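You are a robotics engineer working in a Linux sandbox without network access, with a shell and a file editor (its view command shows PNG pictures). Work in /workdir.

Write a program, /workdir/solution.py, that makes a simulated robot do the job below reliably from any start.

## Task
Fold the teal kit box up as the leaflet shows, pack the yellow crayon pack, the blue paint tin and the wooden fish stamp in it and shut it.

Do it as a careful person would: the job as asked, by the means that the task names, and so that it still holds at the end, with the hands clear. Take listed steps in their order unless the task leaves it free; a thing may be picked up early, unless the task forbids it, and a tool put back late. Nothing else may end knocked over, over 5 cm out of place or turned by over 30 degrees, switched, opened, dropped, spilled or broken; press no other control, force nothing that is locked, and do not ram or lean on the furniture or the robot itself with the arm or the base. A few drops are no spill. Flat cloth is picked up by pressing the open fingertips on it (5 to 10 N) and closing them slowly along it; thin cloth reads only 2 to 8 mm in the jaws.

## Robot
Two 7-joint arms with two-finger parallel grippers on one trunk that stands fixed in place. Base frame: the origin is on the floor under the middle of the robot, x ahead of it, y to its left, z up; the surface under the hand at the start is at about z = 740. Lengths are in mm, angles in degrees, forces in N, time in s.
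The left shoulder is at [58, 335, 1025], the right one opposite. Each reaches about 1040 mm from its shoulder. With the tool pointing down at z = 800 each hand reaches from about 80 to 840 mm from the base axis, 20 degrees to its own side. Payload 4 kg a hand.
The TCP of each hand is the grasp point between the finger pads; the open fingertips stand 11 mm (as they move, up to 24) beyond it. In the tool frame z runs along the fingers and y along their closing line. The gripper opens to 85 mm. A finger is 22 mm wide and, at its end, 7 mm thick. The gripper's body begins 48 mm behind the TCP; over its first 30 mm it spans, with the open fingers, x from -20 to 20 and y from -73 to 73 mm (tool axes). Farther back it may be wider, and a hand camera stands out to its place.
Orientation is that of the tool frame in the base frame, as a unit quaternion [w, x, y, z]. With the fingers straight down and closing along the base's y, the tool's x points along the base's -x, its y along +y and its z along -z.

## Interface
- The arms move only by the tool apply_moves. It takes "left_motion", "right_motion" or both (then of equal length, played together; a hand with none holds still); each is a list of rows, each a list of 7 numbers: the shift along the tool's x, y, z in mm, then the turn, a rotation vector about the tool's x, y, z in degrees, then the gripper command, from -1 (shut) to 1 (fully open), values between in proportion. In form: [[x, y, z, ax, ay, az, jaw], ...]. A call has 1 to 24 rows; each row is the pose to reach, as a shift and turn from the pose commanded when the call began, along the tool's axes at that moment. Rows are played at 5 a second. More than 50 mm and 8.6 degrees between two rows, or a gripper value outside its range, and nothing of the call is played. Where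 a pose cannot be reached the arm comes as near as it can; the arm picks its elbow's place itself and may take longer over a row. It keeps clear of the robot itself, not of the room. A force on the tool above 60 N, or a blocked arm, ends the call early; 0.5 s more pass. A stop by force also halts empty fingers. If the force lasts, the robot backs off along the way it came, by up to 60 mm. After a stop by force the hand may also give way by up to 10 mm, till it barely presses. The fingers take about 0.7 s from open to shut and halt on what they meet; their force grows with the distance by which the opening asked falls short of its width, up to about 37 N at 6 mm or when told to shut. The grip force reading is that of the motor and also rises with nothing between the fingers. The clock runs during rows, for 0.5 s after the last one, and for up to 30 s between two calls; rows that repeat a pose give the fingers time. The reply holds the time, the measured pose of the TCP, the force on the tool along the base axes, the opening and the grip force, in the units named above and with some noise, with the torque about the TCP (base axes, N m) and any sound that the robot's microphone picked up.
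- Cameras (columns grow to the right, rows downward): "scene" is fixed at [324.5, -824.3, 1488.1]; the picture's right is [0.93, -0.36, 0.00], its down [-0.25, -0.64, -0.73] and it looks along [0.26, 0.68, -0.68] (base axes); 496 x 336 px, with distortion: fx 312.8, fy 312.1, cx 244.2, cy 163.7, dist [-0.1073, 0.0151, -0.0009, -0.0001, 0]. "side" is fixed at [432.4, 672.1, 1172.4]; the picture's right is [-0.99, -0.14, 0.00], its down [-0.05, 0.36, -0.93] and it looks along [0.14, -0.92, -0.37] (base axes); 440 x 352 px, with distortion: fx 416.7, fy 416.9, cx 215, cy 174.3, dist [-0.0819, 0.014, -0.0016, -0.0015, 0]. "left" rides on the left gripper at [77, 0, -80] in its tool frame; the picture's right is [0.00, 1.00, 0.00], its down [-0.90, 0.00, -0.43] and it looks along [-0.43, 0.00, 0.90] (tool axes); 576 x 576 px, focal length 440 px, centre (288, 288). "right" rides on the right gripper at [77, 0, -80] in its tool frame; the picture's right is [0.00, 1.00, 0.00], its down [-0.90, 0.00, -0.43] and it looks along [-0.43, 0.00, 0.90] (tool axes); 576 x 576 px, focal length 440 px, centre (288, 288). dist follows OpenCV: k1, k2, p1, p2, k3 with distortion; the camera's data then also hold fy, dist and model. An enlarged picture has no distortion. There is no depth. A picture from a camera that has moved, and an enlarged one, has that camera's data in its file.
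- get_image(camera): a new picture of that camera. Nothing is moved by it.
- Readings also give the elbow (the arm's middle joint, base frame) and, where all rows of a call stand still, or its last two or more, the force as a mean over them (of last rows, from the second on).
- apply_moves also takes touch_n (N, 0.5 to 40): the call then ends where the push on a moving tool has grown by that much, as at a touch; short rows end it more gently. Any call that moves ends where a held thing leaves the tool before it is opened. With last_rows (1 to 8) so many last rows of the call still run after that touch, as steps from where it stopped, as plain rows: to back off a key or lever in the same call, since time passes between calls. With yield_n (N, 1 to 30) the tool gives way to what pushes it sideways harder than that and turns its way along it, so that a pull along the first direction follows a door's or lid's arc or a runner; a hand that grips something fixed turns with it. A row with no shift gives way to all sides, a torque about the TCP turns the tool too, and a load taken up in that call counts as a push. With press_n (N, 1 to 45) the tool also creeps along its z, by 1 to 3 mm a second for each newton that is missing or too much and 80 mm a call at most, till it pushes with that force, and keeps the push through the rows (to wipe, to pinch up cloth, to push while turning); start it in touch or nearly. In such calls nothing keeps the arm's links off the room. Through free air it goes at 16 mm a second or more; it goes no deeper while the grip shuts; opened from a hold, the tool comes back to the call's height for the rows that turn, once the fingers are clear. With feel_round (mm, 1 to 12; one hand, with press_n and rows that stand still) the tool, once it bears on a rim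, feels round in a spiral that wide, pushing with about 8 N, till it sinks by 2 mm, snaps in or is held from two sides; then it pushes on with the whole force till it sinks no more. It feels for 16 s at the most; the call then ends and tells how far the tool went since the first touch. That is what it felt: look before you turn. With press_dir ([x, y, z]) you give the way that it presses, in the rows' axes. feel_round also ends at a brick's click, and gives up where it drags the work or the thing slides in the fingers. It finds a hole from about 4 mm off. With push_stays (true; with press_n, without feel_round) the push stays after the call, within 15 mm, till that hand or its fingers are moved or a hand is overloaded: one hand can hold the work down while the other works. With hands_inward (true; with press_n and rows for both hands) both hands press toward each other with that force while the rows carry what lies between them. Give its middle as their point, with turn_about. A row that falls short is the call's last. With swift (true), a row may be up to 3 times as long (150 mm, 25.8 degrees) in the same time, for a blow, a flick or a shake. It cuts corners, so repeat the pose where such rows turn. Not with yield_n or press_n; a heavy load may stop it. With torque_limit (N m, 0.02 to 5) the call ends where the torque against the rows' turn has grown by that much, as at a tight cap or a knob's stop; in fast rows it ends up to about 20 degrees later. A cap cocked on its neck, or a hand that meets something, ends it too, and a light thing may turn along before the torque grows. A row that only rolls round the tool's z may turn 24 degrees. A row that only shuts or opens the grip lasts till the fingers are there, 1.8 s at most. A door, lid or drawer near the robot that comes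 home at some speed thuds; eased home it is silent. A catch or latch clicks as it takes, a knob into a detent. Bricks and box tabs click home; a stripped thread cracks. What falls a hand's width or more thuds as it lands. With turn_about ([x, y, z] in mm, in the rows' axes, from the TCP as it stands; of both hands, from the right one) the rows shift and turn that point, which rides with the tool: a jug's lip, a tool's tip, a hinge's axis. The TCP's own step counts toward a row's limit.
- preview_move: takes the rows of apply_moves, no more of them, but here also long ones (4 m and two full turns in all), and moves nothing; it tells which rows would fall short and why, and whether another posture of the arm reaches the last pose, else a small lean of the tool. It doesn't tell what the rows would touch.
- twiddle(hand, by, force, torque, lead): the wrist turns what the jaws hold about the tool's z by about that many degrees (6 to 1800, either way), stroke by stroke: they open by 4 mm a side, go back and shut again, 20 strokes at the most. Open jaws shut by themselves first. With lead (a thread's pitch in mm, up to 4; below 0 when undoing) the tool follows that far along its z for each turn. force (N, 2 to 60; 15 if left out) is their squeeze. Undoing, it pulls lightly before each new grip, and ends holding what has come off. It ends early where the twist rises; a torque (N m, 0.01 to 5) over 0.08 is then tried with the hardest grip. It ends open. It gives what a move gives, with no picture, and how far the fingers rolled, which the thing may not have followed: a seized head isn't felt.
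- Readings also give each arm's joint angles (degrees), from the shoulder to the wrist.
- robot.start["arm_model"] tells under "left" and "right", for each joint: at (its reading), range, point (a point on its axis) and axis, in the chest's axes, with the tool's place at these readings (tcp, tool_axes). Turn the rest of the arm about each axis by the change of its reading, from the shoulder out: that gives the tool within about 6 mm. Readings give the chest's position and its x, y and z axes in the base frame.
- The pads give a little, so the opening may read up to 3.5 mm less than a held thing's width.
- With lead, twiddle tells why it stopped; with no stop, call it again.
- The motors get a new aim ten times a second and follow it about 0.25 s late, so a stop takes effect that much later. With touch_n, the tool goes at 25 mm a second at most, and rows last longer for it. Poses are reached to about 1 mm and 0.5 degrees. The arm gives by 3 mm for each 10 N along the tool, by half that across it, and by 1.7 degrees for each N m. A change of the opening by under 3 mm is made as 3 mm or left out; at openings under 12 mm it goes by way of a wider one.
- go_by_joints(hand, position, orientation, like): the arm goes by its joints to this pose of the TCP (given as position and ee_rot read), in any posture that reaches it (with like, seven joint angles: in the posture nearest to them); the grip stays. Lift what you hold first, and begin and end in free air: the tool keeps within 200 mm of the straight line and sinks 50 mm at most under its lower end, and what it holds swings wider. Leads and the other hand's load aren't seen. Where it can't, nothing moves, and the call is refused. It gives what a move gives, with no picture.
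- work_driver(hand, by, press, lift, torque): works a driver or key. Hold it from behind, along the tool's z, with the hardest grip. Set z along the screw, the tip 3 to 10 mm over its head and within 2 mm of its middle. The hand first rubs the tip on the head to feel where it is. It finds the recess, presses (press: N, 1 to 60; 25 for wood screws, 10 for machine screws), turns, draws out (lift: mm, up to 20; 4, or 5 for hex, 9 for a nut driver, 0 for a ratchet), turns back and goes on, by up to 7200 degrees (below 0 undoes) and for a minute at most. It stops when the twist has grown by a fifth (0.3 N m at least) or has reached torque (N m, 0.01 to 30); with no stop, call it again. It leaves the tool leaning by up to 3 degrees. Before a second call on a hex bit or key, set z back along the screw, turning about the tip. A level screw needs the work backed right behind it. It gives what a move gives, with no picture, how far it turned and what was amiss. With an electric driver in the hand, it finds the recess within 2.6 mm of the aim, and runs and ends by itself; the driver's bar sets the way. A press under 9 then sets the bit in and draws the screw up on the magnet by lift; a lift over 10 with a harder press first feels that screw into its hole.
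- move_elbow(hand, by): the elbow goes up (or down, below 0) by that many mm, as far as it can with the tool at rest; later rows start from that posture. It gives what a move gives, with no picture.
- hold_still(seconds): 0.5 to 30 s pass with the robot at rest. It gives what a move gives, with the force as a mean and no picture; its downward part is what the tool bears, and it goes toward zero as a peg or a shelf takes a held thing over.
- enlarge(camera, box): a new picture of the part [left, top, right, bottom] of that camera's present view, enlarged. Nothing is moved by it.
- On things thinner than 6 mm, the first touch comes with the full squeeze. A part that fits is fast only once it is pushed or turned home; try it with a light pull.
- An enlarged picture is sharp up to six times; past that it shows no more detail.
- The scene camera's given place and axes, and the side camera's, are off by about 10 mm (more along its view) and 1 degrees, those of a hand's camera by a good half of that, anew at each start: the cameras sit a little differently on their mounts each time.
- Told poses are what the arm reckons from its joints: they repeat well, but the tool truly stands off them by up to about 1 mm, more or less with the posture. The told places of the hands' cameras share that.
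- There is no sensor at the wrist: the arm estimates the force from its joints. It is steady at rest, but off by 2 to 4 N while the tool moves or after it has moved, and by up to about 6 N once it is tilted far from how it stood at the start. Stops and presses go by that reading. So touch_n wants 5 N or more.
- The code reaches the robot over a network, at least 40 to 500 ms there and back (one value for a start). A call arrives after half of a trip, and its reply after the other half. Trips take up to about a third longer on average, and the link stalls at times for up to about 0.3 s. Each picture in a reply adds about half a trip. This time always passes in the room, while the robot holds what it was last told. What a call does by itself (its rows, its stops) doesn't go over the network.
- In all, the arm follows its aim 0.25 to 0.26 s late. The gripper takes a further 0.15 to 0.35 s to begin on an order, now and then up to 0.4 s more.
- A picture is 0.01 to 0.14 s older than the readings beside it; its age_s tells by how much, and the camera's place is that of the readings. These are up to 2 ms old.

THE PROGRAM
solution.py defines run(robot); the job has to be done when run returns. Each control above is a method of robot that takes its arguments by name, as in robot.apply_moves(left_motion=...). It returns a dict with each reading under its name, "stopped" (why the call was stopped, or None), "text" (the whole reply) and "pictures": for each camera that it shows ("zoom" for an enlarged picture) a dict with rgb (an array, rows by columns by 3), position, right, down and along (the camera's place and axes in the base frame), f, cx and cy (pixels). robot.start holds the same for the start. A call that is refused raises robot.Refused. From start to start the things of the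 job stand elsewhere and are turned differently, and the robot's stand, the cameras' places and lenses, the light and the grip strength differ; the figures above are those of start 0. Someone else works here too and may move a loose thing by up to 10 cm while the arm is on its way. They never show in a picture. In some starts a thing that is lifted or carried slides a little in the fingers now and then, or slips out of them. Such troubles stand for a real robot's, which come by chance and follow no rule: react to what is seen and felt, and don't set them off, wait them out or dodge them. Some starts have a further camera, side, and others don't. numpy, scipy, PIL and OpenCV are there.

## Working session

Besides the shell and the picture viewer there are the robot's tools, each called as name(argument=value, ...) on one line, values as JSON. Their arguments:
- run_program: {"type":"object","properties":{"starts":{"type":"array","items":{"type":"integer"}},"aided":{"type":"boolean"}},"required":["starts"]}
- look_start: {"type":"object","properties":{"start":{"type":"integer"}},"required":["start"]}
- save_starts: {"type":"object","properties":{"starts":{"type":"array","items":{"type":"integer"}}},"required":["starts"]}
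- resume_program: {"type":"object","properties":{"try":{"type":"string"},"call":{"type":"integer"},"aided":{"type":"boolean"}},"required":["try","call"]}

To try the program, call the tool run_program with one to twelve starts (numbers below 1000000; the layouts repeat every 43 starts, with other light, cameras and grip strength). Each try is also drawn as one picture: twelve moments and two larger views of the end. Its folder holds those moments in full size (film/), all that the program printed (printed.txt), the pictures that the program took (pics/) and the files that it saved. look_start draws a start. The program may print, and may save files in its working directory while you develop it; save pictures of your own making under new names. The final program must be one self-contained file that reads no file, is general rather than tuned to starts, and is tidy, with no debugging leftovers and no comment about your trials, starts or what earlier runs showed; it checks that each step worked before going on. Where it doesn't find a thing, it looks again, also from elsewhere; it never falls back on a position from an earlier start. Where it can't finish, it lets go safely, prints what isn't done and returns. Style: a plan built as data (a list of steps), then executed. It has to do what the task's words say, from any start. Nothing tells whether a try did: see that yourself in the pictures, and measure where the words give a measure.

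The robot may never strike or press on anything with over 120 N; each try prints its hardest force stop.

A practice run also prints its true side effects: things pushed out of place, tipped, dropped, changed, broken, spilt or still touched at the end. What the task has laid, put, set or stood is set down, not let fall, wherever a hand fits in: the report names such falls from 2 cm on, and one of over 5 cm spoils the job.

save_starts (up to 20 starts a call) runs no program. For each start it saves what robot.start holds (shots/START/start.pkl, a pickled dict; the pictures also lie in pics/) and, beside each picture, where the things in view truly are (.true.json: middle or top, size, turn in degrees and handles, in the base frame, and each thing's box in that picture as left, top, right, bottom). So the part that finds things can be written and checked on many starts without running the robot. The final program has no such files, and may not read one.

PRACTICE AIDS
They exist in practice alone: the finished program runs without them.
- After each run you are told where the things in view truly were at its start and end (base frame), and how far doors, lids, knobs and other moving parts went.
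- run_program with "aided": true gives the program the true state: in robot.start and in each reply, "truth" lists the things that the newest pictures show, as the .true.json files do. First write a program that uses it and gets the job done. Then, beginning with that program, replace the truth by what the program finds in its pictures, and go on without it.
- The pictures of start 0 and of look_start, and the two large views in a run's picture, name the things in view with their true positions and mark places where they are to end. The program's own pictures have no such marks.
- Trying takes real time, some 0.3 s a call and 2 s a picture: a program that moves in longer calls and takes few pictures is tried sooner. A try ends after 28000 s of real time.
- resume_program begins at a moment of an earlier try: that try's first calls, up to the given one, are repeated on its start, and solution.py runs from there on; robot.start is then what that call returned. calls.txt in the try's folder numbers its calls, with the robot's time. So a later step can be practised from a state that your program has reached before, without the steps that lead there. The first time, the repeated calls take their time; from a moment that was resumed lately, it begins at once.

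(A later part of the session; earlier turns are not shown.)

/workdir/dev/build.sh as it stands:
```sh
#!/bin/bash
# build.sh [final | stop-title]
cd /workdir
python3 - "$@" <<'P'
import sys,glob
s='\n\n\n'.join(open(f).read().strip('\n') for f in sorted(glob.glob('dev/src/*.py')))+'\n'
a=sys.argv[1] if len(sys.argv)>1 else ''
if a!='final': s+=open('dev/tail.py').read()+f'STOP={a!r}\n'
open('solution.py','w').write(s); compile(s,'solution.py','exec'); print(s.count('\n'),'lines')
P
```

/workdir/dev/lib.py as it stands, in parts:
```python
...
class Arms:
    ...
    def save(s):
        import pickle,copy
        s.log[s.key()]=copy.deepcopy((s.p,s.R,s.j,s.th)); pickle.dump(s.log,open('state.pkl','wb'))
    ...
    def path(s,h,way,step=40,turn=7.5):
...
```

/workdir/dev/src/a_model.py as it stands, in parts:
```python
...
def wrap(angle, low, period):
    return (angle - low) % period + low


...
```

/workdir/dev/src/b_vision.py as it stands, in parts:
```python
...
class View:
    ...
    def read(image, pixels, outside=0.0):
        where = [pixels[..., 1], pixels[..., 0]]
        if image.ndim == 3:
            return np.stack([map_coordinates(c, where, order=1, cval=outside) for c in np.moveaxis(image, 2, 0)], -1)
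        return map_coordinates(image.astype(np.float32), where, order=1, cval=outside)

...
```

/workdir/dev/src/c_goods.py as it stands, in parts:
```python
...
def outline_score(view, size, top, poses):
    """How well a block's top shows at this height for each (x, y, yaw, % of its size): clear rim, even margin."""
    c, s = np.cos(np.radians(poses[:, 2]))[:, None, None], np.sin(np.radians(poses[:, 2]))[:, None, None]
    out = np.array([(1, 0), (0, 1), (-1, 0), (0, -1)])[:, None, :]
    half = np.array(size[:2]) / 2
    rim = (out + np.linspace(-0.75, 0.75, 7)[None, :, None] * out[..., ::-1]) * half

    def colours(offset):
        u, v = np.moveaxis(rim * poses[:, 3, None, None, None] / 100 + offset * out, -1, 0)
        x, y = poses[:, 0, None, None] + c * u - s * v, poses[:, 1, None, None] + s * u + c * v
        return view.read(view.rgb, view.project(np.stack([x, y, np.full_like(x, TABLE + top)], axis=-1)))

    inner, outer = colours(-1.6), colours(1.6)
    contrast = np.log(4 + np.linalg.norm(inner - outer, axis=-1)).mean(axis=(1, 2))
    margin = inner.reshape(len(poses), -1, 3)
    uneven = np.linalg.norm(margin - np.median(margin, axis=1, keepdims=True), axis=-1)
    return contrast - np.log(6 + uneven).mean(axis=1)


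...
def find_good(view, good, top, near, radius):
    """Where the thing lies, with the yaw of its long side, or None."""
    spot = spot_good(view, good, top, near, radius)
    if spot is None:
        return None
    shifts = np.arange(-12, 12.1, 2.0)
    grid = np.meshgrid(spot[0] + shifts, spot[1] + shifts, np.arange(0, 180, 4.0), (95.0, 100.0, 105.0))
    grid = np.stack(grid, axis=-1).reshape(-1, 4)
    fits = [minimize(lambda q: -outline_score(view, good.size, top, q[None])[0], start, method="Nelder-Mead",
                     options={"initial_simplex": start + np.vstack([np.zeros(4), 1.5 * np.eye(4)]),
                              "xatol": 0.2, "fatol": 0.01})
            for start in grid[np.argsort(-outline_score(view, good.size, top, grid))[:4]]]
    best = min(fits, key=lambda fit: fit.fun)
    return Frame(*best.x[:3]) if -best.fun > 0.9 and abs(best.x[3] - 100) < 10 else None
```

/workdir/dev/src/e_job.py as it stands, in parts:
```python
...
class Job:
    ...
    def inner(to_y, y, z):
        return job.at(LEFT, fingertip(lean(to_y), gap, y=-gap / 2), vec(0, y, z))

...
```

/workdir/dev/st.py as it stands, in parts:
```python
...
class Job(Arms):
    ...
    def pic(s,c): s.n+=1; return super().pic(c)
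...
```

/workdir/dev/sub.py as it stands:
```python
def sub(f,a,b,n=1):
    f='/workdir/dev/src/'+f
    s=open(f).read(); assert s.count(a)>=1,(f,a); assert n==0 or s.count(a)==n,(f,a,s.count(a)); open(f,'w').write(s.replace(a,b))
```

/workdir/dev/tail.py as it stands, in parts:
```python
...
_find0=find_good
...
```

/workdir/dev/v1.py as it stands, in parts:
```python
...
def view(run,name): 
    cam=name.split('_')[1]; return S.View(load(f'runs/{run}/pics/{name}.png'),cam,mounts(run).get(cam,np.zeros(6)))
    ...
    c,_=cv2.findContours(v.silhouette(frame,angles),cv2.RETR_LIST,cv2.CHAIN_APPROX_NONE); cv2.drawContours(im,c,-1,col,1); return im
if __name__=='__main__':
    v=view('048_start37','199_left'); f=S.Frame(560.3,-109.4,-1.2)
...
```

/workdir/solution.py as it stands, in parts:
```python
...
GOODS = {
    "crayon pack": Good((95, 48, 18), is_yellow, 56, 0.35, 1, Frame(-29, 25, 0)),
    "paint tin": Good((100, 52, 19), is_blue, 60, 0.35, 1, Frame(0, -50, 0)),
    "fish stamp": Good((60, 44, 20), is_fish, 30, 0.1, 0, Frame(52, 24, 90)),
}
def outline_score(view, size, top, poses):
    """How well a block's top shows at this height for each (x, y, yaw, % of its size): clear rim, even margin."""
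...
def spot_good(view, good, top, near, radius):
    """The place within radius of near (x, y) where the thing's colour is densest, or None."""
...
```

```bash
cd /workdir; for s in 13 33; do echo; echo "#### $s"; sed -n '/== fold the far side up #1/,/== turn the back ears/p' runs/050_start$s/moves.txt | grep -v 'pic \|look:' | cut -c1-230; done
```

```text
#### 13
== fold the far side up #1
[53] 107 fold:763>hold:564>stand:589>approach:485  r:[ -60.6 -295.4  211.3] F[-0.9  2.4 -0.8] g85  box[-0.8  1.1] -0.3
[54] 110 fold:763>hold:564>stand:589>approach:485  l:[-14.6  25.1 120.8] F[ 1.   1.8 -2.1] g0  box[-0.8  1.1] -0.3
[55] 111 fold:763>hold:565>descend:555  l:[-15.5  23.8  49.7] F[ 0.8  1.8 -1.5] g0  box[-0.8  1.1] -0.3
[56] 113 fold:763>hold:565>descend:557  l:[-15.   24.   13.4] F[ 0.1  0.7 -0.9] g0  box[-0.8  1.1] -0.3
[57] 115 fold:763>hold:567  l:[-12.8  21.5   4.4] F[-4.9 10.  22.7] g0  box[ 1.2 -0.9] -0.3
[58] 116 fold:763>hold:569>bear:497  l:[-12.7  21.5   4.5] F[-1.1  2.9 28.2] g0  box[ 1.2 -0.9] -0.3
[59] 117 fold:763>hold:569>bear:497  l:[-12.6  21.5   4.5] F[-1.4  1.9 31.6] g0  box[ 1.2 -0.9] -0.3
   fit 1 share 0.88 [ 490.9 -278.     0.3] err[-0.1 -1. ] 0.3 nS=90 nFE=-35 nBE=-35
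[61] 121 fold:765>bend:736>butt:711>descend:555  r:[162.7  -1.8  64.2] F[-0.1  2.3  0.9] g0  box[ 1.2 -0.9] -0.3
[62] 124 fold:765>bend:736>butt:711>descend:557  r:[161.2   0.8   6.1] F[-0.1  1.2  1. ] g0  box[ 1.2 -0.9] -0.3
[63] 125 fold:765>bend:736>butt:712  r:[162.1  -0.   -0.2] F[-2.2  0.8  6.1] g0  box[ 1.2 -0.9] -0.3
[64] 128 fold:765>bend:736>butt:715  r:[154.8  -0.9   0.4] F[-0.6  1.5 -0.5] g0  box[-0.8 -1.9] -0.3 TEXT['stopped in row 7 (left hand): the force on the tool passed its limit at 60 N (the readings are from after the stop); the co
   fit 2 share 0.94 [ 488.7 -278.    -0.5] err[-0.3 -2. ] -0.5 nS=90 nFE=-35 nBE=-35 fS=1 fFE=0 fBE=0
== fold the far side up #2
[72] 145 fold:763>hold:564>stand:589>approach:485  r:[ -57.3 -296.   209.5] F[-1.3  2.3 -0.8] g85  box[0.3 2. ] 0.5
[73] 148 fold:763>hold:564>stand:589>approach:485  l:[-14.4  25.  120.6] F[-0.3 -0.  -2.6] g0  box[0.3 2. ] 0.5
[74] 150 fold:763>hold:565>descend:555  l:[-15.2  22.7  48.7] F[ 1.   2.2 -1.8] g0  box[0.3 2. ] 0.5
[75] 152 fold:763>hold:565>descend:557  l:[-15.9  23.8  13.5] F[ 0.5  0.7 -1.9] g0  box[0.3 2. ] 0.5
[76] 154 fold:763>hold:567  l:[-14.2  22.5   4.4] F[-5.1  9.8 23.5] g0  box[0.3 1. ] 0.5
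[77] 155 fold:763>hold:569>bear:497  l:[-14.2  22.4   4.6] F[-1.4  2.4 29.5] g0  box[0.3 1. ] 0.5
[78] 156 fold:763>hold:569>bear:497  l:[-14.2  22.5   4.6] F[-1.9  2.5 32.8] g0  box[0.3 1. ] 0.5
   fit 1 share 0.87 [ 489.2 -278.    -0.3] err[ 0.2 -1. ] -0.3 nS=90 nFE=-35 nBE=-35 fS=1 fFE=0 fBE=0
[80] 159 fold:765>bend:736>butt:711>descend:555  r:[162.4  -0.   65.8] F[-1.4  1.2 -0.4] g0  box[0.3 1. ] 0.5
[81] 162 fold:765>bend:736>butt:711>descend:557  r:[161.5   0.8   7.3] F[-1.3  1.5  1.1] g0  box[0.3 1. ] 0.5
[82] 164 fold:765>bend:736>butt:712  r:[161.6   1.3  -0.2] F[-3.1  1.9  4.9] g0  box[0.3 1. ] 0.5
[83] 166 fold:765>bend:736>butt:715  r:[153.5  -0.3   0.3] F[18.8  0.1 -0.2] g0  box[-1.7 -0. ] -0.5
[84] 167 fold:765>bend:740  r:[151.   -2.    4.2] F[19.3  0.5 -1.9] g0 fS=5 box[-3.7 -0. ] -0.5
[85] 171 fold:765>bend:746  r:[137.8   0.5  52.4] F[-0.9  0.9 -1.3] g0 fS=22 box[ 1.3 -0. ] -0.5
[86] 174 fold:765>bend:750  r:[161.5   1.    3.5] F[-1.   0.6  0.7] g0  box[ 1.3 -0. ] -0.5
[87] 178 fold:765>bend:752  r:[68.8  1.  26.7] F[ 7.5 -0.6 19. ] g0 fS=145 fFE=-20 fBE=-20 box[ 1.3 -0. ] -0.5
[88] 182 fold:765>bend:753>wait:505  l:[-12.7  21.7   4.3] F[-5.6  4.3 31.9] g0 r:[64.7  0.9 20. ] F[1.5 1.4 9.5] g0 fS=156 fFE=-60 fBE=-60 box[ 1.3 -0. ] -0.5
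[89] 185 fold:765>bend:755  r:[128.7   0.4  86.3] F[-0.6  0.8 -0.9] g0 fS=88 fFE=-28 fBE=-28 box[ 1.3 -0. ] -0.5
   fit 2 share 0.85 [ 484.8 -279.6   -1.3] err[-0.1 -1.6] -0.3 nS=90 nFE=-35 nBE=-35 fS=88 fFE=-35 fBE=-35
== turn the back ears in #1

#### 33
== fold the far side up #1
[53] 118 fold:763>hold:564>stand:589>approach:485  r:[ -61.9 -295.2  210.3] F[-0.7  1.7  0.9] g85  box[-0.8  1.9] -0.2
[54] 120 fold:763>hold:564>stand:589>approach:485  l:[-13.4  24.5 119.6] F[ 3.4  2.4 -1.3] g0  box[-0.8  1.9] -0.2
[55] 121 fold:763>hold:565>descend:555  l:[-15.1  23.9  50.6] F[ 1.5  2.3 -1.3] g0  box[-0.8  1.9] -0.2
[56] 124 fold:763>hold:565>descend:557  l:[-15.6  24.   13.6] F[ 2.8  2.  -2.3] g0  box[-0.8  1.9] -0.2
[57] 126 fold:763>hold:567  l:[-14.8  22.9   3.9] F[-4.7 11.7 28.1] g0  box[0.2 0.9] -0.2
[58] 127 fold:763>hold:569>bear:497  l:[-14.7  22.9   4.1] F[ 1.8  2.9 26.4] g0  box[0.2 0.9] -0.2
[59] 128 fold:763>hold:569>bear:497  l:[-14.7  22.9   4. ] F[ 1.1  4.6 32.8] g0  box[0.2 0.9] -0.2
[60] 130 fold:763>hold:569>bear:497  l:[-14.7  22.9   4.1] F[ 1.3  3.5 35. ] g0  box[0.2 0.9] -0.2
   fit 1 share 0.86 [ 489.7 -248.7    0.2] err[ 0.7 -1.7] 0.2 nS=90 nFE=-35 nBE=-15
[62] 134 fold:765>bend:736>butt:711>descend:555  r:[163.2  -1.7  62.7] F[-0.6 -0.6  0.3] g0  box[0.2 0.9] -0.2
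[63] 137 fold:765>bend:736>butt:711>descend:557  r:[160.7  -0.8   6.3] F[ 0.5 -0.9  0.5] g0  box[0.2 0.9] -0.2
[64] 138 fold:765>bend:736>butt:712  r:[161.2  -0.4   0.1] F[-1.9 -1.8  5.9] g0  box[0.2 0.9] -0.2
[65] 141 fold:765>bend:736>butt:715  r:[155.3   0.2   0.9] F[ 0.1 -1.2  0.1] g0  box[-2.8  0.9] -1.2 TEXT['stopped in row 8 (left hand): the force on the tool passed its limit at 60 N (the readings are from after the stop); the co
   fit 2 share 0.83 [ 486.8 -249.2   -0.6] err[ 0.8 -2.2] 0.4 nS=90 nFE=-35 nBE=-15 fS=0 fFE=-15 fBE=0
== fold the far side up #2
[72] 158 fold:763>hold:564>stand:589>approach:485  r:[ -54.8 -295.4  210.7] F[ 0.7  0.  -0.1] g85  box[-0.8  2.2] -0.4
[73] 161 fold:763>hold:564>stand:589>approach:485  l:[-14.7  24.7 120.2] F[ 3.6  2.6 -2.7] g0  box[-0.8  2.2] -0.4
[74] 162 fold:763>hold:565>descend:555  l:[-15.3  23.7  49.9] F[ 3.3  3.4 -1.8] g0  box[-0.8  2.2] -0.4
[75] 165 fold:763>hold:565>descend:557  l:[-14.9  23.9  13.9] F[ 3.2  1.1 -0.6] g0  box[-0.8  2.2] -0.4
[76] 167 fold:763>hold:567  l:[-14.   22.2   3.9] F[-1.6 11.3 24.3] g0  box[0.2 1.2] -0.4
[77] 169 fold:763>hold:569>bear:497  l:[-14.   22.2   4. ] F[ 0.5  2.9 30. ] g0  box[0.2 1.2] -0.4
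[78] 170 fold:763>hold:569>bear:497  l:[-13.9  22.2   4.1] F[ 1.   3.  34.6] g0  box[0.2 1.2] -0.4
   fit 1 share 0.79 [ 487.5 -250.3   -0.6] err[ 0.5 -2.3] 0.4 nS=90 nFE=-35 nBE=-15 fS=0 fFE=-15 fBE=0
[80] 175 fold:765>bend:736>butt:711>descend:555  r:[161.2  -1.4  65.6] F[-0.8 -0.7  1.6] g0  box[0.2 1.2] -0.4
[81] 179 fold:765>bend:736>butt:711>descend:557  r:[162.    1.8   6.8] F[-0.4 -2.1  0.4] g0  box[0.2 1.2] -0.4
[82] 180 fold:765>bend:736>butt:712  r:[162.    2.    0.3] F[-3.5 -1.7  7.3] g0  box[0.2 1.2] -0.4
[83] 182 fold:765>bend:736>butt:715  r:[152.8   0.    0.7] F[17.9 -0.1  2. ] g0  box[-2.8  0.2] -0.4
[84] 184 fold:765>bend:740  r:[151.9  -1.3   2.2] F[-0.5 -0.5  1.4] g0  box[-5.8  0.2] -1.4 TEXT['stopped in row 3 (left hand): the force on the tool passed its limit at 60 N (the readings are from after the stop); the commanded p
   fit 2 share 0.84 [ 481.  -251.8   -1.8] err[ 0.1 -1.8] 0.2 nS=90 nFE=-35 nBE=-15 fS=1 fFE=-15 fBE=0
== fold the far side up #3
[91] 201 fold:763>hold:564>stand:589>approach:485  r:[ -50.3 -295.5  210.4] F[1.  0.8 1.3] g85  box[-0.1  1.8] -0.2
[92] 203 fold:763>hold:564>stand:589>approach:485  l:[-16.1  22.8 119.3] F[2.8 1.7 0.9] g0  box[-0.1  1.8] -0.2
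[93] 204 fold:763>hold:565>descend:555  l:[-15.2  24.   50.6] F[ 4.3  1.4 -0.7] g0  box[-0.1  1.8] -0.2
[94] 207 fold:763>hold:565>descend:557  l:[-15.8  24.1  13.5] F[ 3.4  3.  -0.5] g0  box[-0.1  1.8] -0.2
[95] 209 fold:763>hold:567  l:[-14.   22.9   3.7] F[-4.1  9.8 24.7] g0  box[0.9 0.8] -0.2
[96] 210 fold:763>hold:569>bear:497  l:[-14.   22.8   3.8] F[ 0.1  5.5 32.1] g0  box[0.9 0.8] -0.2
[97] 212 fold:763>hold:569>bear:497  l:[-14.   22.9   3.8] F[ 1.9  4.3 34.7] g0  box[0.9 0.8] -0.2
   fit 1 share 0.80 [ 481.9 -252.2   -1.7] err[-0.1 -1.2] 0.3 nS=90 nFE=-35 nBE=-15 fS=1 fFE=-15 fBE=0
[99] 215 fold:765>bend:736>butt:711>descend:555  r:[163.8  -1.2  64.2] F[-0.6  0.1  1.4] g0  box[0.9 0.8] -0.2
[100] 219 fold:765>bend:736>butt:711>descend:557  r:[161.9  -1.2   5.9] F[ 0.3 -0.7  0.5] g0  box[0.9 0.8] -0.2
[101] 221 fold:765>bend:736>butt:712  r:[160.9  -1.8   0.2] F[-2.4 -0.9  5.8] g0  box[0.9 0.8] -0.2
[102] 224 fold:765>bend:736>butt:715  r:[152.5  -3.9   0.7] F[18.6 -0.3  3.3] g0  box[-3.1  0.7] -1.2
[103] 225 fold:765>bend:740  r:[150.8  -4.7   3.2] F[21.1 -2.3 -0.2] g0 fS=3 box[-4.1  0.7] -1.2
[104] 229 fold:765>bend:746  r:[137.3  -1.2  51.6] F[-0.9 -0.   0.7] g0 fS=24 box[0.1 0.6] -1.2
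[105] 232 fold:765>bend:750  r:[161.3  -1.6   1.8] F[ 0.2 -0.7  1.3] g0  box[0.1 0.6] -1.2
[106] 237 fold:765>bend:752  r:[69.3 -1.2 26.5] F[ 7.8 -1.5 20.2] g0 fS=145 fBE=-21 fFE=-21 box[0.1 0.6] -1.2
[107] 241 fold:765>bend:753>wait:505  l:[-12.8  22.1   3.8] F[-1.3  4.6 34.4] g0 r:[64.8 -1.1 18.5] F[ 2.5 -0.9  9.7] g0 fS=158 fBE=-68 fFE=-68 box[0.1 0.6] -1.2
[108] 244 fold:765>bend:755  r:[128.7  -1.8  85.2] F[-0.5 -1.5  0.4] g0 fS=90 fBE=-34 fFE=-34 box[0.1 0.6] -1.2
   fit 2 share 0.89 [ 476.5 -252.9   -2.8] err[ 0.6 -1.9] 0.2 nS=90 nFE=-35 nBE=-15 fS=90 fFE=-35 fBE=-35
== turn the back ears in #1
```

```bash
cd /workdir; sed -n '/== fold the near side up #1/,/== slide/p' runs/050_start6/moves.txt | grep -v 'pic \|look:' | cut -c1-200; echo;  sed -n '/== pack the fish stamp #1/,/== shut/p' runs/050_start0/moves.txt | grep -v 'pic \|look:' | cut -c1-200; echo; sed -n '/== pack the paint tin #1/,/== pack the paint tin #2/p' runs/050_start36/moves.txt | cut -c1-200
```

```text
== fold the near side up #1
[12] 20 fold:763>hold:564>stand:589>approach:485  r:[  32.7 -298.2  208.5] F[ 0.6  0.1 -0.1] g85  box[-0.9  1.4] -0.4
[13] 22 fold:763>hold:564>stand:589>approach:485  l:[ 17.1  29.4 118.1] F[1.5 0.3 0.4] g0  box[-0.9  1.4] -0.4
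[14] 23 fold:763>hold:565>descend:555  l:[25.1 21.  50.9] F[ 0.4 -0.4  1.4] g0  box[-0.9  1.4] -0.4
[15] 25 fold:763>hold:565>descend:557  l:[24.4 21.8 13. ] F[0.8 0.5 1.6] g0  box[-0.9  1.4] -0.4
[16] 27 fold:763>hold:567  l:[26.3 21.   5.7] F[-7.1  3.3 22.1] g0  box[0.3 0.7] -0.4
[17] 28 fold:763>hold:569>bear:497  l:[26.3 21.2  5.7] F[-3.2  0.9 26.8] g0  box[0.3 0.7] -0.4
[18] 29 fold:763>hold:569>bear:497  l:[26.3 21.2  5.8] F[-1.7  0.6 29.5] g0  box[0.3 0.7] -0.4
   fit 1 share 0.99 [ 653.6 -204.5  -17.7] err[ 1.  -1.2] 0.3 
[20] 33 fold:765>bend:736>butt:711>descend:555  r:[-162.6   -2.2   65. ] F[ 1.1  1.  -0.9] g0  box[0.3 0.7] -0.4
[21] 37 fold:765>bend:736>butt:711>descend:557  r:[-162.4    0.1    6.3] F[ 0.  -2.1  1.4] g0  box[0.3 0.7] -0.4
[22] 38 fold:765>bend:736>butt:712  r:[-162.4    0.6   -0.2] F[-2.  -2.   9.1] g0  box[0.3 0.7] -0.4
[23] 40 fold:765>bend:736>butt:715  r:[-154.9    1.8    0.1] F[-17.6  -2.8  12.6] g0  box[0.3 0.7] -0.4
[24] 41 fold:765>bend:740  r:[-151.1    1.8    0.2] F[-14.8  -0.9   3.6] g0  box[4.4 1. ] 0.6
[25] 43 fold:765>bend:740  r:[-148.8    1.8    0.1] F[-20.8  -1.2   4.4] g0  box[6.3 1.6] 0.6
[26] 47 fold:765>bend:746  r:[-138.7    0.5   51. ] F[ 1.4 -2.  -0.1] g0  box[4.2 2.1] 0.6
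[27] 49 fold:765>bend:750  r:[-162.3    0.4    1.9] F[ 2.3 -1.2  2.5] g0  box[4.2 2.1] 0.6
[28] 54 fold:765>bend:752  r:[-63.7   0.8  12.4] F[1.  0.4 2.8] g0  box[4.2 2.1] 0.6
[29] 58 fold:765>bend:753>wait:505  l:[25.5 24.5  5.8] F[ 7.4  0.2 26.7] g0 r:[-62.8   0.8  13. ] F[ 0.7 -0.6  1.4] g0  box[4.2 2.1] 0.6
[30] 61 fold:765>bend:755  r:[-128.9    0.3   84.4] F[ 1.5 -0.1 -0.5] g0  box[4.2 2.1] 0.6
   fit 2 share 0.95 [ 664.1 -206.1  -16.5] err[ 1.7 -1.7] 0.5 nS=2 nFE=0 nBE=0
== fold the near side up #2
[37] 75 fold:763>hold:564>stand:589>approach:485  r:[  26.8 -299.2  213.1] F[2.1 1.8 0.2] g85  box[-1.7  1.7] -0.5
[38] 78 fold:763>hold:564>stand:589>approach:485  l:[ 18.3  30.1 121.6] F[ 0.9 -0.1 -0.1] g0  box[-1.7  1.7] -0.5
[39] 80 fold:763>hold:565>descend:555  l:[24.5 21.7 49.6] F[1.2 1.1 0.9] g0  box[-1.7  1.7] -0.5
[40] 82 fold:763>hold:565>descend:557  l:[24.7 21.9 14. ] F[ 0.1 -0.2 -0.3] g0  box[-1.7  1.7] -0.5
[41] 84 fold:763>hold:567  l:[27.2 20.8  6. ] F[-6.4  2.6 22.9] g0  box[0.8 0.4] -0.5
[42] 85 fold:763>hold:569>bear:497  l:[27.3 20.7  6. ] F[-3.2  0.8 27.9] g0  box[0.8 0.4] -0.5
[43] 86 fold:763>hold:569>bear:497  l:[27.2 20.7  6.1] F[-1.5 -0.6 29.4] g0  box[0.8 0.4] -0.5
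   fit 1 share 0.99 [ 665.8 -206.7  -16.6] err[ 0.9 -0.4] 0.4 nS=2 nFE=0 nBE=0
[45] 90 fold:765>bend:736>butt:711>descend:555  r:[-162.2   -1.1   66. ] F[ 2.3 -1.5  0.4] g0  box[0.8 0.4] -0.5
[46] 94 fold:765>bend:736>butt:711>descend:557  r:[-161.     1.6    6.9] F[ 0.9 -0.9 -0.1] g0  box[0.8 0.4] -0.5
[47] 95 fold:765>bend:736>butt:712  r:[-160.6    1.5   -0.2] F[ 0.9 -0.5  9.8] g0  box[0.8 0.4] -0.5
[48] 97 fold:765>bend:736>butt:715  r:[-153.6    2.3   -0.1] F[-16.8  -2.5  12.6] g0  box[1.8 0.7] -0.5
[49] 98 fold:765>bend:740  r:[-151.1    2.3   -0. ] F[-14.9   0.1   4.7] g0  box[4.7 1.5] -0.5
[50] 100 fold:765>bend:740  r:[-145.8    2.4   -0.1] F[-14.8   0.2   3.7] g0  box[9.4 2.9] 0.5
[51] 101 fold:765>bend:740  r:[-143.6    2.2   -0. ] F[-20.5  -2.6   6.1] g0  box[11.6  2.5] 0.5
[52] 105 fold:765>bend:746  r:[-137.4    0.7   51.8] F[ 2.2  0.2 -2.3] g0 nS=21 box[1.1 3.1] 0.5
[53] 107 fold:765>bend:750  r:[-161.2    1.2    2.2] F[ 1.6 -1.   0.9] g0  box[1.1 3.1] 0.5
[54] 112 fold:765>bend:752  r:[-67.5   1.7  24.7] F[-14.   -5.1  21.6] g0 nFE=-25 nBE=-25 nS=147 box[1.1 3.1] 0.5
[55] 116 fold:765>bend:753>wait:505  l:[22.6 24.9  6.2] F[ 8.6 -0.8 26. ] g0 r:[-63.9   1.7  17.8] F[-4.  -0.9  9.1] g0 nFE=-68 nBE=-68 nS=158 box[1.1 3.1] 0.5
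[56] 119 fold:765>bend:755  r:[-128.4    1.    84.9] F[-0.  -1.4 -0.4] g0 nFE=-34 nBE=-34 nS=89 box[1.1 3.1] 0.5
   fit 2 share 0.87 [ 678.  -207.7  -15.6] err[ 1.5 -1.3] 0.4 nS=89 nFE=-35 nBE=-35
== slide the blank within reach #1

== pack the fish stamp #1
[311] 778 pack:991>stand:589>approach:485  r:[ -67.2 -292.7  209.6] F[ 0.5 -0.5  0.8] g85  box[-1.3  1.2] -0.3
[312] 780 pack:995>pick:957>seek:941>stand:589>approach:485  l:[ 26.9 279.9 227.9] F[-2.4  0.9  0.8] g85  box[-1.3  1.2] -0.3
   find fish stamp [549.8 128.1  84.4] err [-0.2 -0.9  0.4] z758.0
[314] 783 pack:995>pick:960  l:[-16.7 225.4 112.9] F[-1.5 -0.6  1.2] g85  box[-1.3  1.2] -0.3
   find fish stamp [547.8 127.5  83.4] err [-2.2 -1.5 -0.6] z758.0
[316] 786 pack:995>pick:967>descend:555  l:[-18.9 224.8  69.7] F[-2.3  2.6  1.5] g78  box[-1.3  1.2] -0.3
[317] 789 pack:995>pick:967>descend:557  l:[-19.2 225.   15.9] F[-1.3 -0.1  0.1] g78  box[-1.3  1.2] -0.3
[318] 791 pack:995>pick:968  l:[-18.4 225.    7.9] F[-1.1  1.2  1.5] g78  box[-1.3  1.2] -0.3 TEXT["stopped in row 8 (left hand): the force on the tool changed by as much as was asked; the commanded p
[319] 792 pack:995>pick:969  l:[-18.5 225.2  14.3] F[-0.1  1.2 -1.1] g78  box[-1.3  1.2] -0.3
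[320] 795 pack:995>pick:970>grip:501  l:[-17.4 224.2   7.8] F[-1.2  2.3  6.3] g0  box[-1.3  1.2] -0.3
== pack the fish stamp #2
[322] 798 pack:991>stand:589>approach:485  r:[ -67.4 -294.7  210.6] F[0.6 0.2 1.5] g85  box[-1.3  1.2] -0.3
[323] 800 pack:995>pick:957>seek:941>stand:589>approach:485  l:[ 26.2 279.5 229.3] F[-1.6  0.4  1. ] g85  box[-1.3  1.2] -0.3
   find fish stamp [619.2 110.2  78. ] err [-0.8 -0.8 -0. ] z758.0
[325] 807 pack:995>pick:960  l:[ 52.  207.  111.8] F[-0.3  2.4  0.3] g85  box[-1.3  1.2] -0.3
   find fish stamp None 
[327] 814 pack:995>pick:963>seek:941>stand:589>approach:485  l:[ 26.8 279.9 229.3] F[-1.6  0.  -0.9] g85  box[-1.3  1.2] -0.3
   find fish stamp [618.8 110.8  77.9] err [-1.2 -0.2 -0.1] z758.0
[329] 820 pack:995>pick:960  l:[ 51.  206.7 112.3] F[-3.3  2.2 -1.2] g85  box[-1.3  1.2] -0.3
   find fish stamp None 
[331] 827 pack:995>pick:963>seek:941>stand:589>approach:485  l:[ 26. 280. 229.] F[-1.8  0.4 -0.7] g85  box[-1.3  1.2] -0.3
   find fish stamp [619.  110.1  77.9] err [-1.  -0.9 -0.1] z758.0
[333] 833 pack:995>pick:960  l:[ 51.6 205.4 111.5] F[-1.4  1.9  1.1] g85  box[-1.3  1.2] -0.3
   find fish stamp None 
[335] 840 pack:995>pick:963>seek:941>stand:589>approach:485  l:[ 25.9 279.1 228.6] F[-0.9  2.3  0.4] g85  box[-1.3  1.2] -0.3
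   find fish stamp [618.9 110.6  77.9] err [-1.1 -0.4 -0.1] z758.0
[337] 846 pack:995>pick:960  l:[ 52.3 207.  112.3] F[-0.9  1.3  1.2] g85  box[-1.3  1.2] -0.3
   find fish stamp None 
[339] 853 pack:995>pick:963>seek:941>stand:589>approach:485  l:[ 26.5 279.3 229.1] F[-1.6  2.7 -0.6] g85  box[-1.3  1.2] -0.3
   find fish stamp [618.7 110.   77.8] err [-1.3 -1.  -0.2] z758.0
[341] 860 pack:995>pick:967>descend:555  l:[ 51.5 206.1  69.6] F[-0.6  3.   0. ] g78  box[-1.3  1.2] -0.3
[342] 863 pack:995>pick:967>descend:557  l:[ 50.9 206.3  16.5] F[-1.5  1.9  2.2] g78  box[-1.3  1.2] -0.3
[343] 865 pack:995>pick:968  l:[ 50.8 206.3   8.2] F[-2.3 -0.   1.8] g78  box[-1.3  1.2] -0.3 TEXT["stopped in row 8 (left hand): the force on the tool changed by as much as was asked; the commanded p
[344] 867 pack:995>pick:969  l:[ 50.6 206.4  14.4] F[-3.   0.1 -0.8] g78  box[-1.3  1.2] -0.3
[345] 869 pack:995>pick:970>grip:501  l:[ 50.7 206.6   9.3] F[-2.2  1.5 -0.1] g60  box[-1.3  1.2] -0.3
[346] 871 pack:997>carry:979  l:[ 50.7 206.7  75.7] F[-1.6  1.1 -0.3] g60  box[-1.3  1.2] -0.3
[347] 876 pack:997>carry:980  l:[50.4 24.3 75.6] F[-2.1  0.4 -0.5] g60  box[-1.3  1.2] -0.3
[348] 878 pack:997>carry:983>descend:555  l:[50.5 24.4 75.8] F[-2.3  0.9 -0.8] g60  box[-1.3  1.2] -0.3
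[349] 881 pack:997>carry:983>descend:557  l:[51.4 24.2 19.3] F[-0.9  0.  -0.5] g60  box[-1.3  1.2] -0.3
[350] 884 pack:997>carry:984  l:[52.4 23.5  4.4] F[-1.3  1.2  2.3] g60  box[-1.3  1.2] -0.3 TEXT["stopped in row 11 (left hand): the force on the tool changed by as much as was asked; the commanded po
[351] 886 pack:997>carry:985>grip:501  l:[52.3 23.5  7.3] F[-1.5  1.3  1.9] g71  box[-1.3  1.2] -0.3
[352] 888 pack:997>carry:986  l:[51.5 24.  87.1] F[ 0.2  1.1 -1.5] g71  box[-1.3  1.2] -0.3
   fit 2 share 0.83 [572.4 -97.    1.2] err[ 1.4 -1.1] 0.2 nS=90 nFE=90 nBE=90 fS=90 fFE=90 fBE=90 h0=90 h1=82 h2=98 FL=88 fW=85 nW=85 BW=29 LID=2
   find fish stamp [621.9 -73.4  91.7] err [-0.1 -0.4 -0.3] z753.0
== shut the lid #1

== pack the paint tin #1
[282] 619 pack:991>stand:589>approach:485  r:[ -54.1 -295.2  210.3] F[-2.5 -1.7  0.2] g85  box[-1.9  1.2] 0.2
[283] 620 pack:995>pick:957>seek:941>stand:589>approach:485  l:[ 14.2 280.1 228.8] F[-0.1 -0.3 -1.8] g85  box[-1.9  1.2] 0.2
[284] 620 pack:995>pick:957>seek:942>view:592 pic left
   find paint tin [693.1 240.   92.3] err [0.1 1.  0.3] z757.0
[285] 624 pack:995>pick:960  l:[118.3 354.1 115.3] F[-0.2 -1.1 -0.1] g85  box[-1.9  1.2] 0.2
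[286] 624 pack:995>pick:961>view:592 pic left
   find paint tin [694.1 237.1  92.8] err [ 1.1 -1.9  0.8] z757.0
[287] 626 pack:995>pick:967>descend:555  l:[119.6 351.7  70.6] F[ 0.6 -0.8 -0.4] g70  box[-1.9  1.2] 0.2
[288] 629 pack:995>pick:967>descend:557  l:[119.3 352.6  15.9] F[ 0.4 -2.3 -1. ] g70  box[-1.9  1.2] 0.2
[289] 631 pack:995>pick:968  l:[119.9 352.7   8.1] F[ 0.8 -0.9  2.5] g70  box[-1.9  1.2] 0.2 TEXT["stopped in row 7 (left hand): the force on the tool changed by as much as was asked; the commanded po
[290] 632 pack:995>pick:969  l:[119.5 352.1  14.6] F[-0.3 -2.4  0.2] g70  box[-1.9  1.2] 0.2
[291] 634 pack:995>pick:970>grip:501  l:[119.5 352.    9.8] F[-0.8 -2.2  0.2] g51  box[-1.9  1.2] 0.2
[292] 636 pack:997>carry:979  l:[119.1 352.3  75.8] F[-0.   0.2 -2.6] g51  box[-1.9  1.2] 0.2
[293] 641 pack:997>carry:980  l:[  0.4 -50.6  76.8] F[ 2.  -0.8 -2.2] g51  box[-1.9  1.2] 0.2
[294] 642 pack:997>carry:983>descend:555  l:[  0.2 -50.4  76.7] F[ 1.9 -0.9 -2.3] g51  box[-1.9  1.2] 0.2
[295] 645 pack:997>carry:983>descend:557  l:[ -0.4 -49.8  19.6] F[-1.7 -0.7 -1. ] g51  box[-1.9  1.2] 0.2
[296] 648 pack:997>carry:984  l:[ -0.6 -51.1   5.2] F[1.  0.8 1.1] g51  box[-1.9  1.2] 0.2 TEXT["stopped in row 11 (left hand): the force on the tool changed by as much as was asked; the commanded pos
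[297] 649 pack:997>carry:985>grip:501  l:[ -0.  -50.6   7.3] F[ 2.2  0.6 -0.2] g62  box[-1.9  1.2] 0.2
[298] 651 pack:997>carry:986  l:[ -0.3 -50.6  87. ] F[-0.3 -1.7  1. ] g62  box[-1.9  1.2] 0.2
[299] 653 packed:1013>look:598>clear:583>approach:485  l:[  0.3 -50.3 150.9] F[-1.4 -2.1 -1.4] g62  box[-1.9  1.2] 0.2
[300] 656 packed:1013>look:600>stand:589>approach:485  l:[-64.8 295.  211.1] F[ 0.3 -0.3 -0.2] g85  box[-1.9  1.2] 0.2
[301] 660 packed:1013>look:600>stand:589>approach:485  r:[ -0.9  52.  249.3] F[-1.7 -0.3  0.3] g85  box[-1.9  1.2] 0.2
[302] 660 packed:1013>look:601>view:592 pic right
[303] 660 packed:1013>look:601>view:592 pic left
   fit 2 share 0.86 [ 567.6 -112.2   -1.2] err[ 1.6 -1.1] -0.2 nS=90 nFE=90 nBE=90 fS=90 fFE=90 fBE=90 h0=90 h1=82 h2=98 FL=89 fW=85 nW=86 BW=28 LID=4
   find paint tin None 
== pack the paint tin #2
```

```bash
cd /workdir; ls runs/050_start36/pics | tr '\n' ' ' | tail -c 900; echo; ls runs/050_start0/pics | grep png | tr '\n' ' ' | tail -c 900; grep -c 'pic ' runs/050_start36/moves.txt; grep -n 'pic ' runs/050_start36/moves.txt | awk '{print NR, $1, $NF}' | tail -32 | tr '\n' ';'; ls runs/050_start36/pics/*.png | wc -l
```

```text
eft.json 281_left.png 290_right.json 290_right.png 303_right.json 303_right.png 304_left.json 304_left.png 307_left.json 307_left.png 309_left.json 309_left.png 326_right.json 326_right.png 327_left.json 327_left.png 330_left.json 330_left.png 332_left.json 332_left.png 349_right.json 349_right.png 350_left.json 350_left.png 354_left.json 354_left.png 356_left.json 356_left.png 358_left.json 358_left.png 360_left.json 360_left.png 362_left.json 362_left.png 379_right.json 379_right.png 380_left.json 380_left.png 383_left.json 383_left.png 385_left.json 385_left.png 387_left.json 387_left.png 389_left.json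 389_left.png 391_left.json 391_left.png 408_right.json 408_right.png 409_left.json 409_left.png 412_left.json 412_left.png 414_left.json 414_left.png 416_left.json 416_left.png 418_left.json 418_left.png 420_left.json 420_left.png 437_right.json 437_right.png 438_left.json 438_left.png 
ng 003_right.png 007_right.png 008_left.png 012_right.png 013_left.png 025_right.png 049_right.png 050_left.png 071_left.png 083_right.png 084_left.png 094_right.png 113_right.png 114_left.png 123_right.png 142_right.png 143_left.png 153_left.png 171_right.png 172_left.png 179_left.png 195_left.png 204_left.png 220_right.png 221_left.png 223_left.png 233_right.png 234_left.png 243_right.png 286_right.png 287_left.png 290_right.png 291_left.png 300_right.png 313_right.png 314_left.png 317_left.png 319_left.png 336_right.png 337_left.png 341_left.png 343_left.png 360_right.png 361_left.png 364_left.png 366_left.png 375_left.png 377_left.png 380_left.png 382_left.png 384_left.png 386_left.png 388_left.png 390_left.png 392_left.png 409_right.png 410_left.png 428_right.png 429_left.png 446_right.png 447_left.png 464_right.png 465_left.png 494_right.png 495_left.png 498_right.png 499_left.png 67
36 272:[246] right;37 285:[258] right;38 286:[259] left;39 291:[262] left;40 294:[264] left;41 311:[280] right;42 312:[281] left;43 318:[284] left;44 321:[286] left;45 338:[302] right;46 339:[303] left;47 345:[306] left;48 348:[308] left;49 351:[310] left;50 354:[312] left;51 357:[314] left;52 374:[330] right;53 375:[331] left;54 381:[334] left;55 384:[336] left;56 387:[338] left;57 390:[340] left;58 393:[342] left;59 410:[358] right;60 411:[359] left;61 417:[362] left;62 420:[364] left;63 423:[366] left;64 426:[368] left;65 429:[370] left;66 446:[386] right;67 447:[387] left;71
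```

```bash
cd /workdir; cat >> dev/v1.py <<'E'
E
python3 - <<'E'
s=open('/workdir/dev/v1.py').read()
s=s[:s.index("if __name__")]+'''def pic(run,call):
    import re,os
    calls=[int(re.match(r'\\[(\\d+)',l).group(1)) for l in open(f'runs/{run}/moves.txt') if ' pic ' in l]
    fs=sorted((os.path.basename(f)[:-4] for f in glob.glob(f'runs/{run}/pics/*.png')),key=lambda n:int(n.split('_')[0]))
    fs=fs[len(fs)-len(calls):]
    return fs[calls.index(call)]
'''
open('/workdir/dev/v1.py','w').write(s)
E
python3 - <<'E'
import sys; sys.path.insert(0,'dev')
from v1 import *
a=pic('050_start36',302); b=pic('050_start0',326); print(a,b)
va=view('050_start36',a); vb=view('050_start0',b)
Image.fromarray(np.hstack([va.picture['rgb'],vb.picture['rgb']])).save('dev/m.png')
import io
def dbg(v,good,top,near,r):
    print('spot',S.spot_good(v,good,top,near,r))
    o=S.outline_score
    best=[]
    m=S.minimize
    def mm(*a,**k):
        r=m(*a,**k); print(r.x,-r.fun); return r
    S.minimize=mm; print(S._find0(v,good,top,near,r)); S.minimize=m
dbg(va,S.GOODS['paint tin'],3+19,(567.6,-112.2),90)
dbg(vb,S.GOODS['fish stamp'],28,(619,110),130)
E
```

```text
349_right 377_left
spot [ 551.6 -156.4]
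[ 544.5 -166.    89.   104.8] 0.10341858863830566
[ 544.5 -165.9   88.9  104.7] 0.10468554496765137
[ 545.7 -166.1   91.5  106.5] 0.03091120719909668
[ 540.1 -166.6   89.9  106.1] 0.0017573833465576172
None
spot [621.9 114.4]
[621.2 109.6  78.3 100.6] 0.4065520763397217
[621.2 109.5  78.2 100.1] 0.4138472080230713
[620.6 110.2  80.7  99.4] 0.38696789741516113
[620.9 109.2  78.8 100.1] 0.4117302894592285
None
```

View /workdir/dev/m.png

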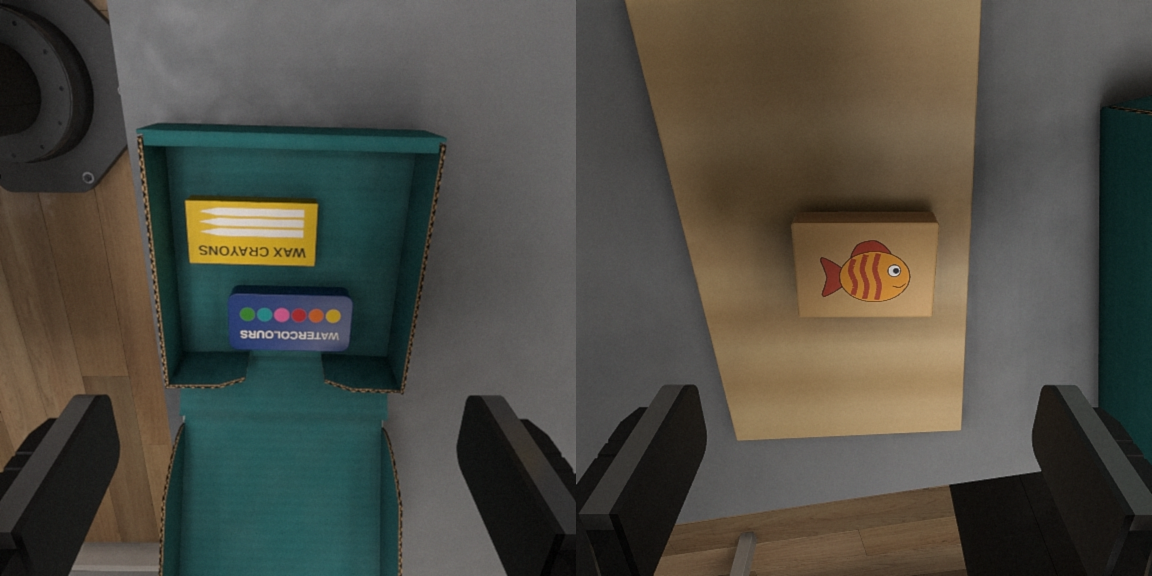

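```bash
cd /workdir; cat > dev/g1.py <<'E'
# score of true and false outline fits on all pictures of past runs in which goods were sought
import sys,re,os; sys.path.insert(0,'dev')
from v1 import *
from multiprocessing import Pool
def cases():
    out=[]
    for f in sorted(glob.glob('runs/*/moves.txt')):
        run=f.split('/')[1]; L=open(f).read().split('\n')
        if not any('mounts' in l for l in L): continue
        last={}; right=None; left=None
        for i,l in enumerate(L):
            m=re.match(r'\[(\d+)\].* pic (\w+)',l)
            if m:
                if m.group(2)=='right': right=int(m.group(1))
                else: left=int(m.group(1))
                lastpic=l
            m=re.match(r'   find (crayon pack|paint tin|fish stamp) (.*)',l)
            if m:
                box='look:' in lastpic
                nums=[float(x) for x in re.findall(r'-?\d+\.?\d*',m.group(2))]
                t=(nums[0]-nums[3],nums[1]-nums[4],nums[2]-nums[5]) if len(nums)>=6 else None
                out.append((run,right if box else left,m.group(1),box,t))
    return out
def ev(c):
    run,call,name,box,t=c
    try: v=view(run,pic(run,call))
    except Exception as e: return None
    g=S.GOODS[name]; top=(3 if box else 8)+g.size[2]
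    near=t or EXTRA.get((run,name,box))
    if near is None: return None
    res=[]
    m=S.minimize
    def mm(*a,**k):
        r=m(*a,**k); res.append(r); return r
    S.minimize=mm; f=S._find0(v,g,top,near,130); S.minimize=m
    if not res: return (c[:4],None)
    b=min(res,key=lambda r:r.fun)
    wrong=np.array([[near[0]+dx,near[1]+dy,near[2]+a,100] for dx in range(-16,17,4) for dy in range(-16,17,4) for a in range(0,180,6) if np.hypot(dx,dy)>7 or 11<a<169])
    return (c[:4],round(-b.fun,2),np.round([b.x[0]-near[0],b.x[1]-near[1],S.wrap(b.x[2]-near[2],-90,180),b.x[3]],1).tolist(),round(S.outline_score(v,g.size,top,wrong).max(),2))
EXTRA={('050_start36','paint tin',True):(568,-163,-1),('050_start0','fish stamp',False):(620,111,78)}
if __name__=='__main__':
    cs=cases(); print(len(cs))
    with Pool(8) as p: r=[x for x in p.map(ev,cs) if x]
    ok=[x for x in r if x[1] is not None]
    print(len(r),len(ok),'nospot',[x[0] for x in r if x[1] is None])
    for x in sorted(ok,key=lambda x:x[1])[:12]: print(x)
    print('worst pose',sorted(ok,key=lambda x:-max(abs(x[2][0]),abs(x[2][1]),abs(x[2][2])))[:4])
    print('wrong max',sorted(x[3] for x in ok)[-6:],'least margin',sorted(round(x[1]-x[3],2) for x in ok)[:6])
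E
nproc; time python3 dev/g1.py
```

```text
2
88
78 78 nospot []
(('050_start36', 386, 'paint tin', True), np.float64(0.08), [-25.2, 1.3, 89.9, 96.3], np.float32(-0.21))
(('050_start36', 330, 'paint tin', True), np.float64(0.12), [-22.1, -3.7, -88.5, 105.8], np.float32(-0.22))
(('050_start36', 358, 'paint tin', True), np.float64(0.13), [-21.7, -3.8, -88.8, 106.1], np.float32(-0.2))
(('050_start0', 330, 'fish stamp', False), np.float64(0.41), [0.4, -1.4, 1.5, 101.0], np.float32(-0.25))
(('050_start0', 326, 'fish stamp', False), np.float64(0.42), [0.3, -1.6, 1.8, 100.5], np.float32(-0.23))
(('050_start0', 334, 'fish stamp', False), np.float64(0.44), [-0.1, -2.0, 1.6, 100.6], np.float32(-0.24))
(('050_start0', 338, 'fish stamp', False), np.float64(0.44), [0.2, -1.6, 2.0, 100.1], np.float32(-0.22))
(('050_start37', 307, 'fish stamp', False), np.float64(1.05), [-2.1, -1.7, -1.1, 101.3], np.float32(0.03))
(('050_start36', 314, 'paint tin', False), np.float64(1.07), [-2.4, 0.6, -1.3, 97.2], np.float32(0.2))
(('050_start37', 285, 'paint tin', False), np.float64(1.07), [0.9, -1.7, 0.1, 100.0], np.float32(-0.41))
(('050_start0', 315, 'fish stamp', False), np.float64(1.1), [-2.3, -1.6, -0.7, 99.9], np.float32(0.1))
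(('048_start22', 313, 'fish stamp', False), np.float64(1.11), [-1.5, -1.0, 0.5, 95.0], np.float32(0.14))
worst pose [(('050_start36', 386, 'paint tin', True), np.float64(0.08), [-25.2, 1.3, 89.9, 96.3], np.float32(-0.21)), (('050_start36', 358, 'paint tin', True), np.float64(0.13), [-21.7, -3.8, -88.8, 106.1], np.float32(-0.2)), (('050_start36', 330, 'paint tin', True), np.float64(0.12), [-22.1, -3.7, -88.5, 105.8], np.float32(-0.22)), (('050_start36', 340, 'paint tin', False), np.float64(1.21), [-4.1, 3.1, 0.5, 97.7], np.float32(-0.21))]
wrong max [np.float32(0.51), np.float32(0.58), np.float32(0.78), np.float32(0.92), np.float32(1.02), np.float32(1.11)] least margin [np.float64(0.29), np.float64(0.33), np.float64(0.34), np.float64(0.65), np.float64(0.66), np.float64(0.66)]
real	0m15.701s
user	0m28.228s
sys	0m2.303s
```

```bash
cd /workdir/dev; python3 - <<'E'
from sub import sub
sub('c_goods.py','''    margin = inner.reshape(len(poses), -1, 3)
    uneven = np.linalg.norm(margin - np.median(margin, axis=1, keepdims=True), axis=-1)
    return contrast - np.log(6 + uneven).mean(axis=1)
''','''    uneven = np.linalg.norm(np.diff(inner, axis=2), axis=-1)
    return contrast - np.log(6 + uneven).mean(axis=(1, 2))
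''')
sub('c_goods.py','''    shifts = np.arange(-12, 12.1, 2.0)''','''    shifts = np.arange(-20, 20.1, 2.0)''')
E
cd ..; dev/build.sh ""; time python3 dev/g1.py
```

```text
1188 lines
88
78 78 nospot []
(('050_start0', 330, 'fish stamp', False), np.float64(1.23), [1.7, -1.2, 1.4, 100.1], np.float32(0.48))
(('050_start0', 326, 'fish stamp', False), np.float64(1.26), [1.7, -1.2, 1.3, 99.1], np.float32(0.47))
(('050_start0', 334, 'fish stamp', False), np.float64(1.29), [1.2, -1.6, 1.7, 100.0], np.float32(0.32))
(('050_start0', 338, 'fish stamp', False), np.float64(1.3), [1.8, -0.9, 0.9, 99.7], np.float32(0.38))
(('050_start36', 314, 'paint tin', False), np.float64(1.32), [-2.4, 0.8, -0.9, 96.4], np.float32(0.43))
(('050_start36', 342, 'paint tin', False), np.float64(1.39), [-3.5, 0.5, 0.2, 96.0], np.float32(0.5))
(('050_start36', 370, 'paint tin', False), np.float64(1.39), [-2.6, 1.0, 0.3, 96.2], np.float32(0.45))
(('050_start37', 285, 'paint tin', False), np.float64(1.45), [0.9, -1.8, 0.3, 99.7], np.float32(0.3))
(('050_start0', 309, 'paint tin', True), np.float64(1.51), [1.7, -1.3, -0.3, 99.5], np.float32(0.81))
(('050_start36', 386, 'paint tin', True), np.float64(1.62), [1.6, -0.6, -0.9, 99.0], np.float32(0.76))
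(('050_start6', 332, 'paint tin', True), np.float64(1.63), [1.5, -1.5, -0.5, 99.6], np.float32(0.87))
(('050_start36', 302, 'paint tin', True), np.float64(1.66), [1.2, -0.8, -0.7, 98.7], np.float32(0.81))
worst pose [(('050_start36', 358, 'paint tin', True), np.float64(1.75), [3.7, -0.2, 0.9, 99.3], np.float32(0.85)), (('050_start36', 340, 'paint tin', False), np.float64(1.84), [-2.8, 3.6, -0.8, 96.8], np.float32(0.7)), (('050_start36', 342, 'paint tin', False), np.float64(1.39), [-3.5, 0.5, 0.2, 96.0], np.float32(0.5)), (('050_start36', 312, 'paint tin', False), np.float64(1.85), [-1.4, 3.0, 0.4, 96.5], np.float32(0.52))]
wrong max [np.float32(1.47), np.float32(1.49), np.float32(1.51), np.float32(1.52), np.float32(1.54), np.float32(1.65)] least margin [np.float64(0.7), np.float64(0.75), np.float64(0.76), np.float64(0.78), np.float64(0.78), np.float64(0.79)]
real	0m26.927s
user	0m46.566s
sys	0m5.914s
```

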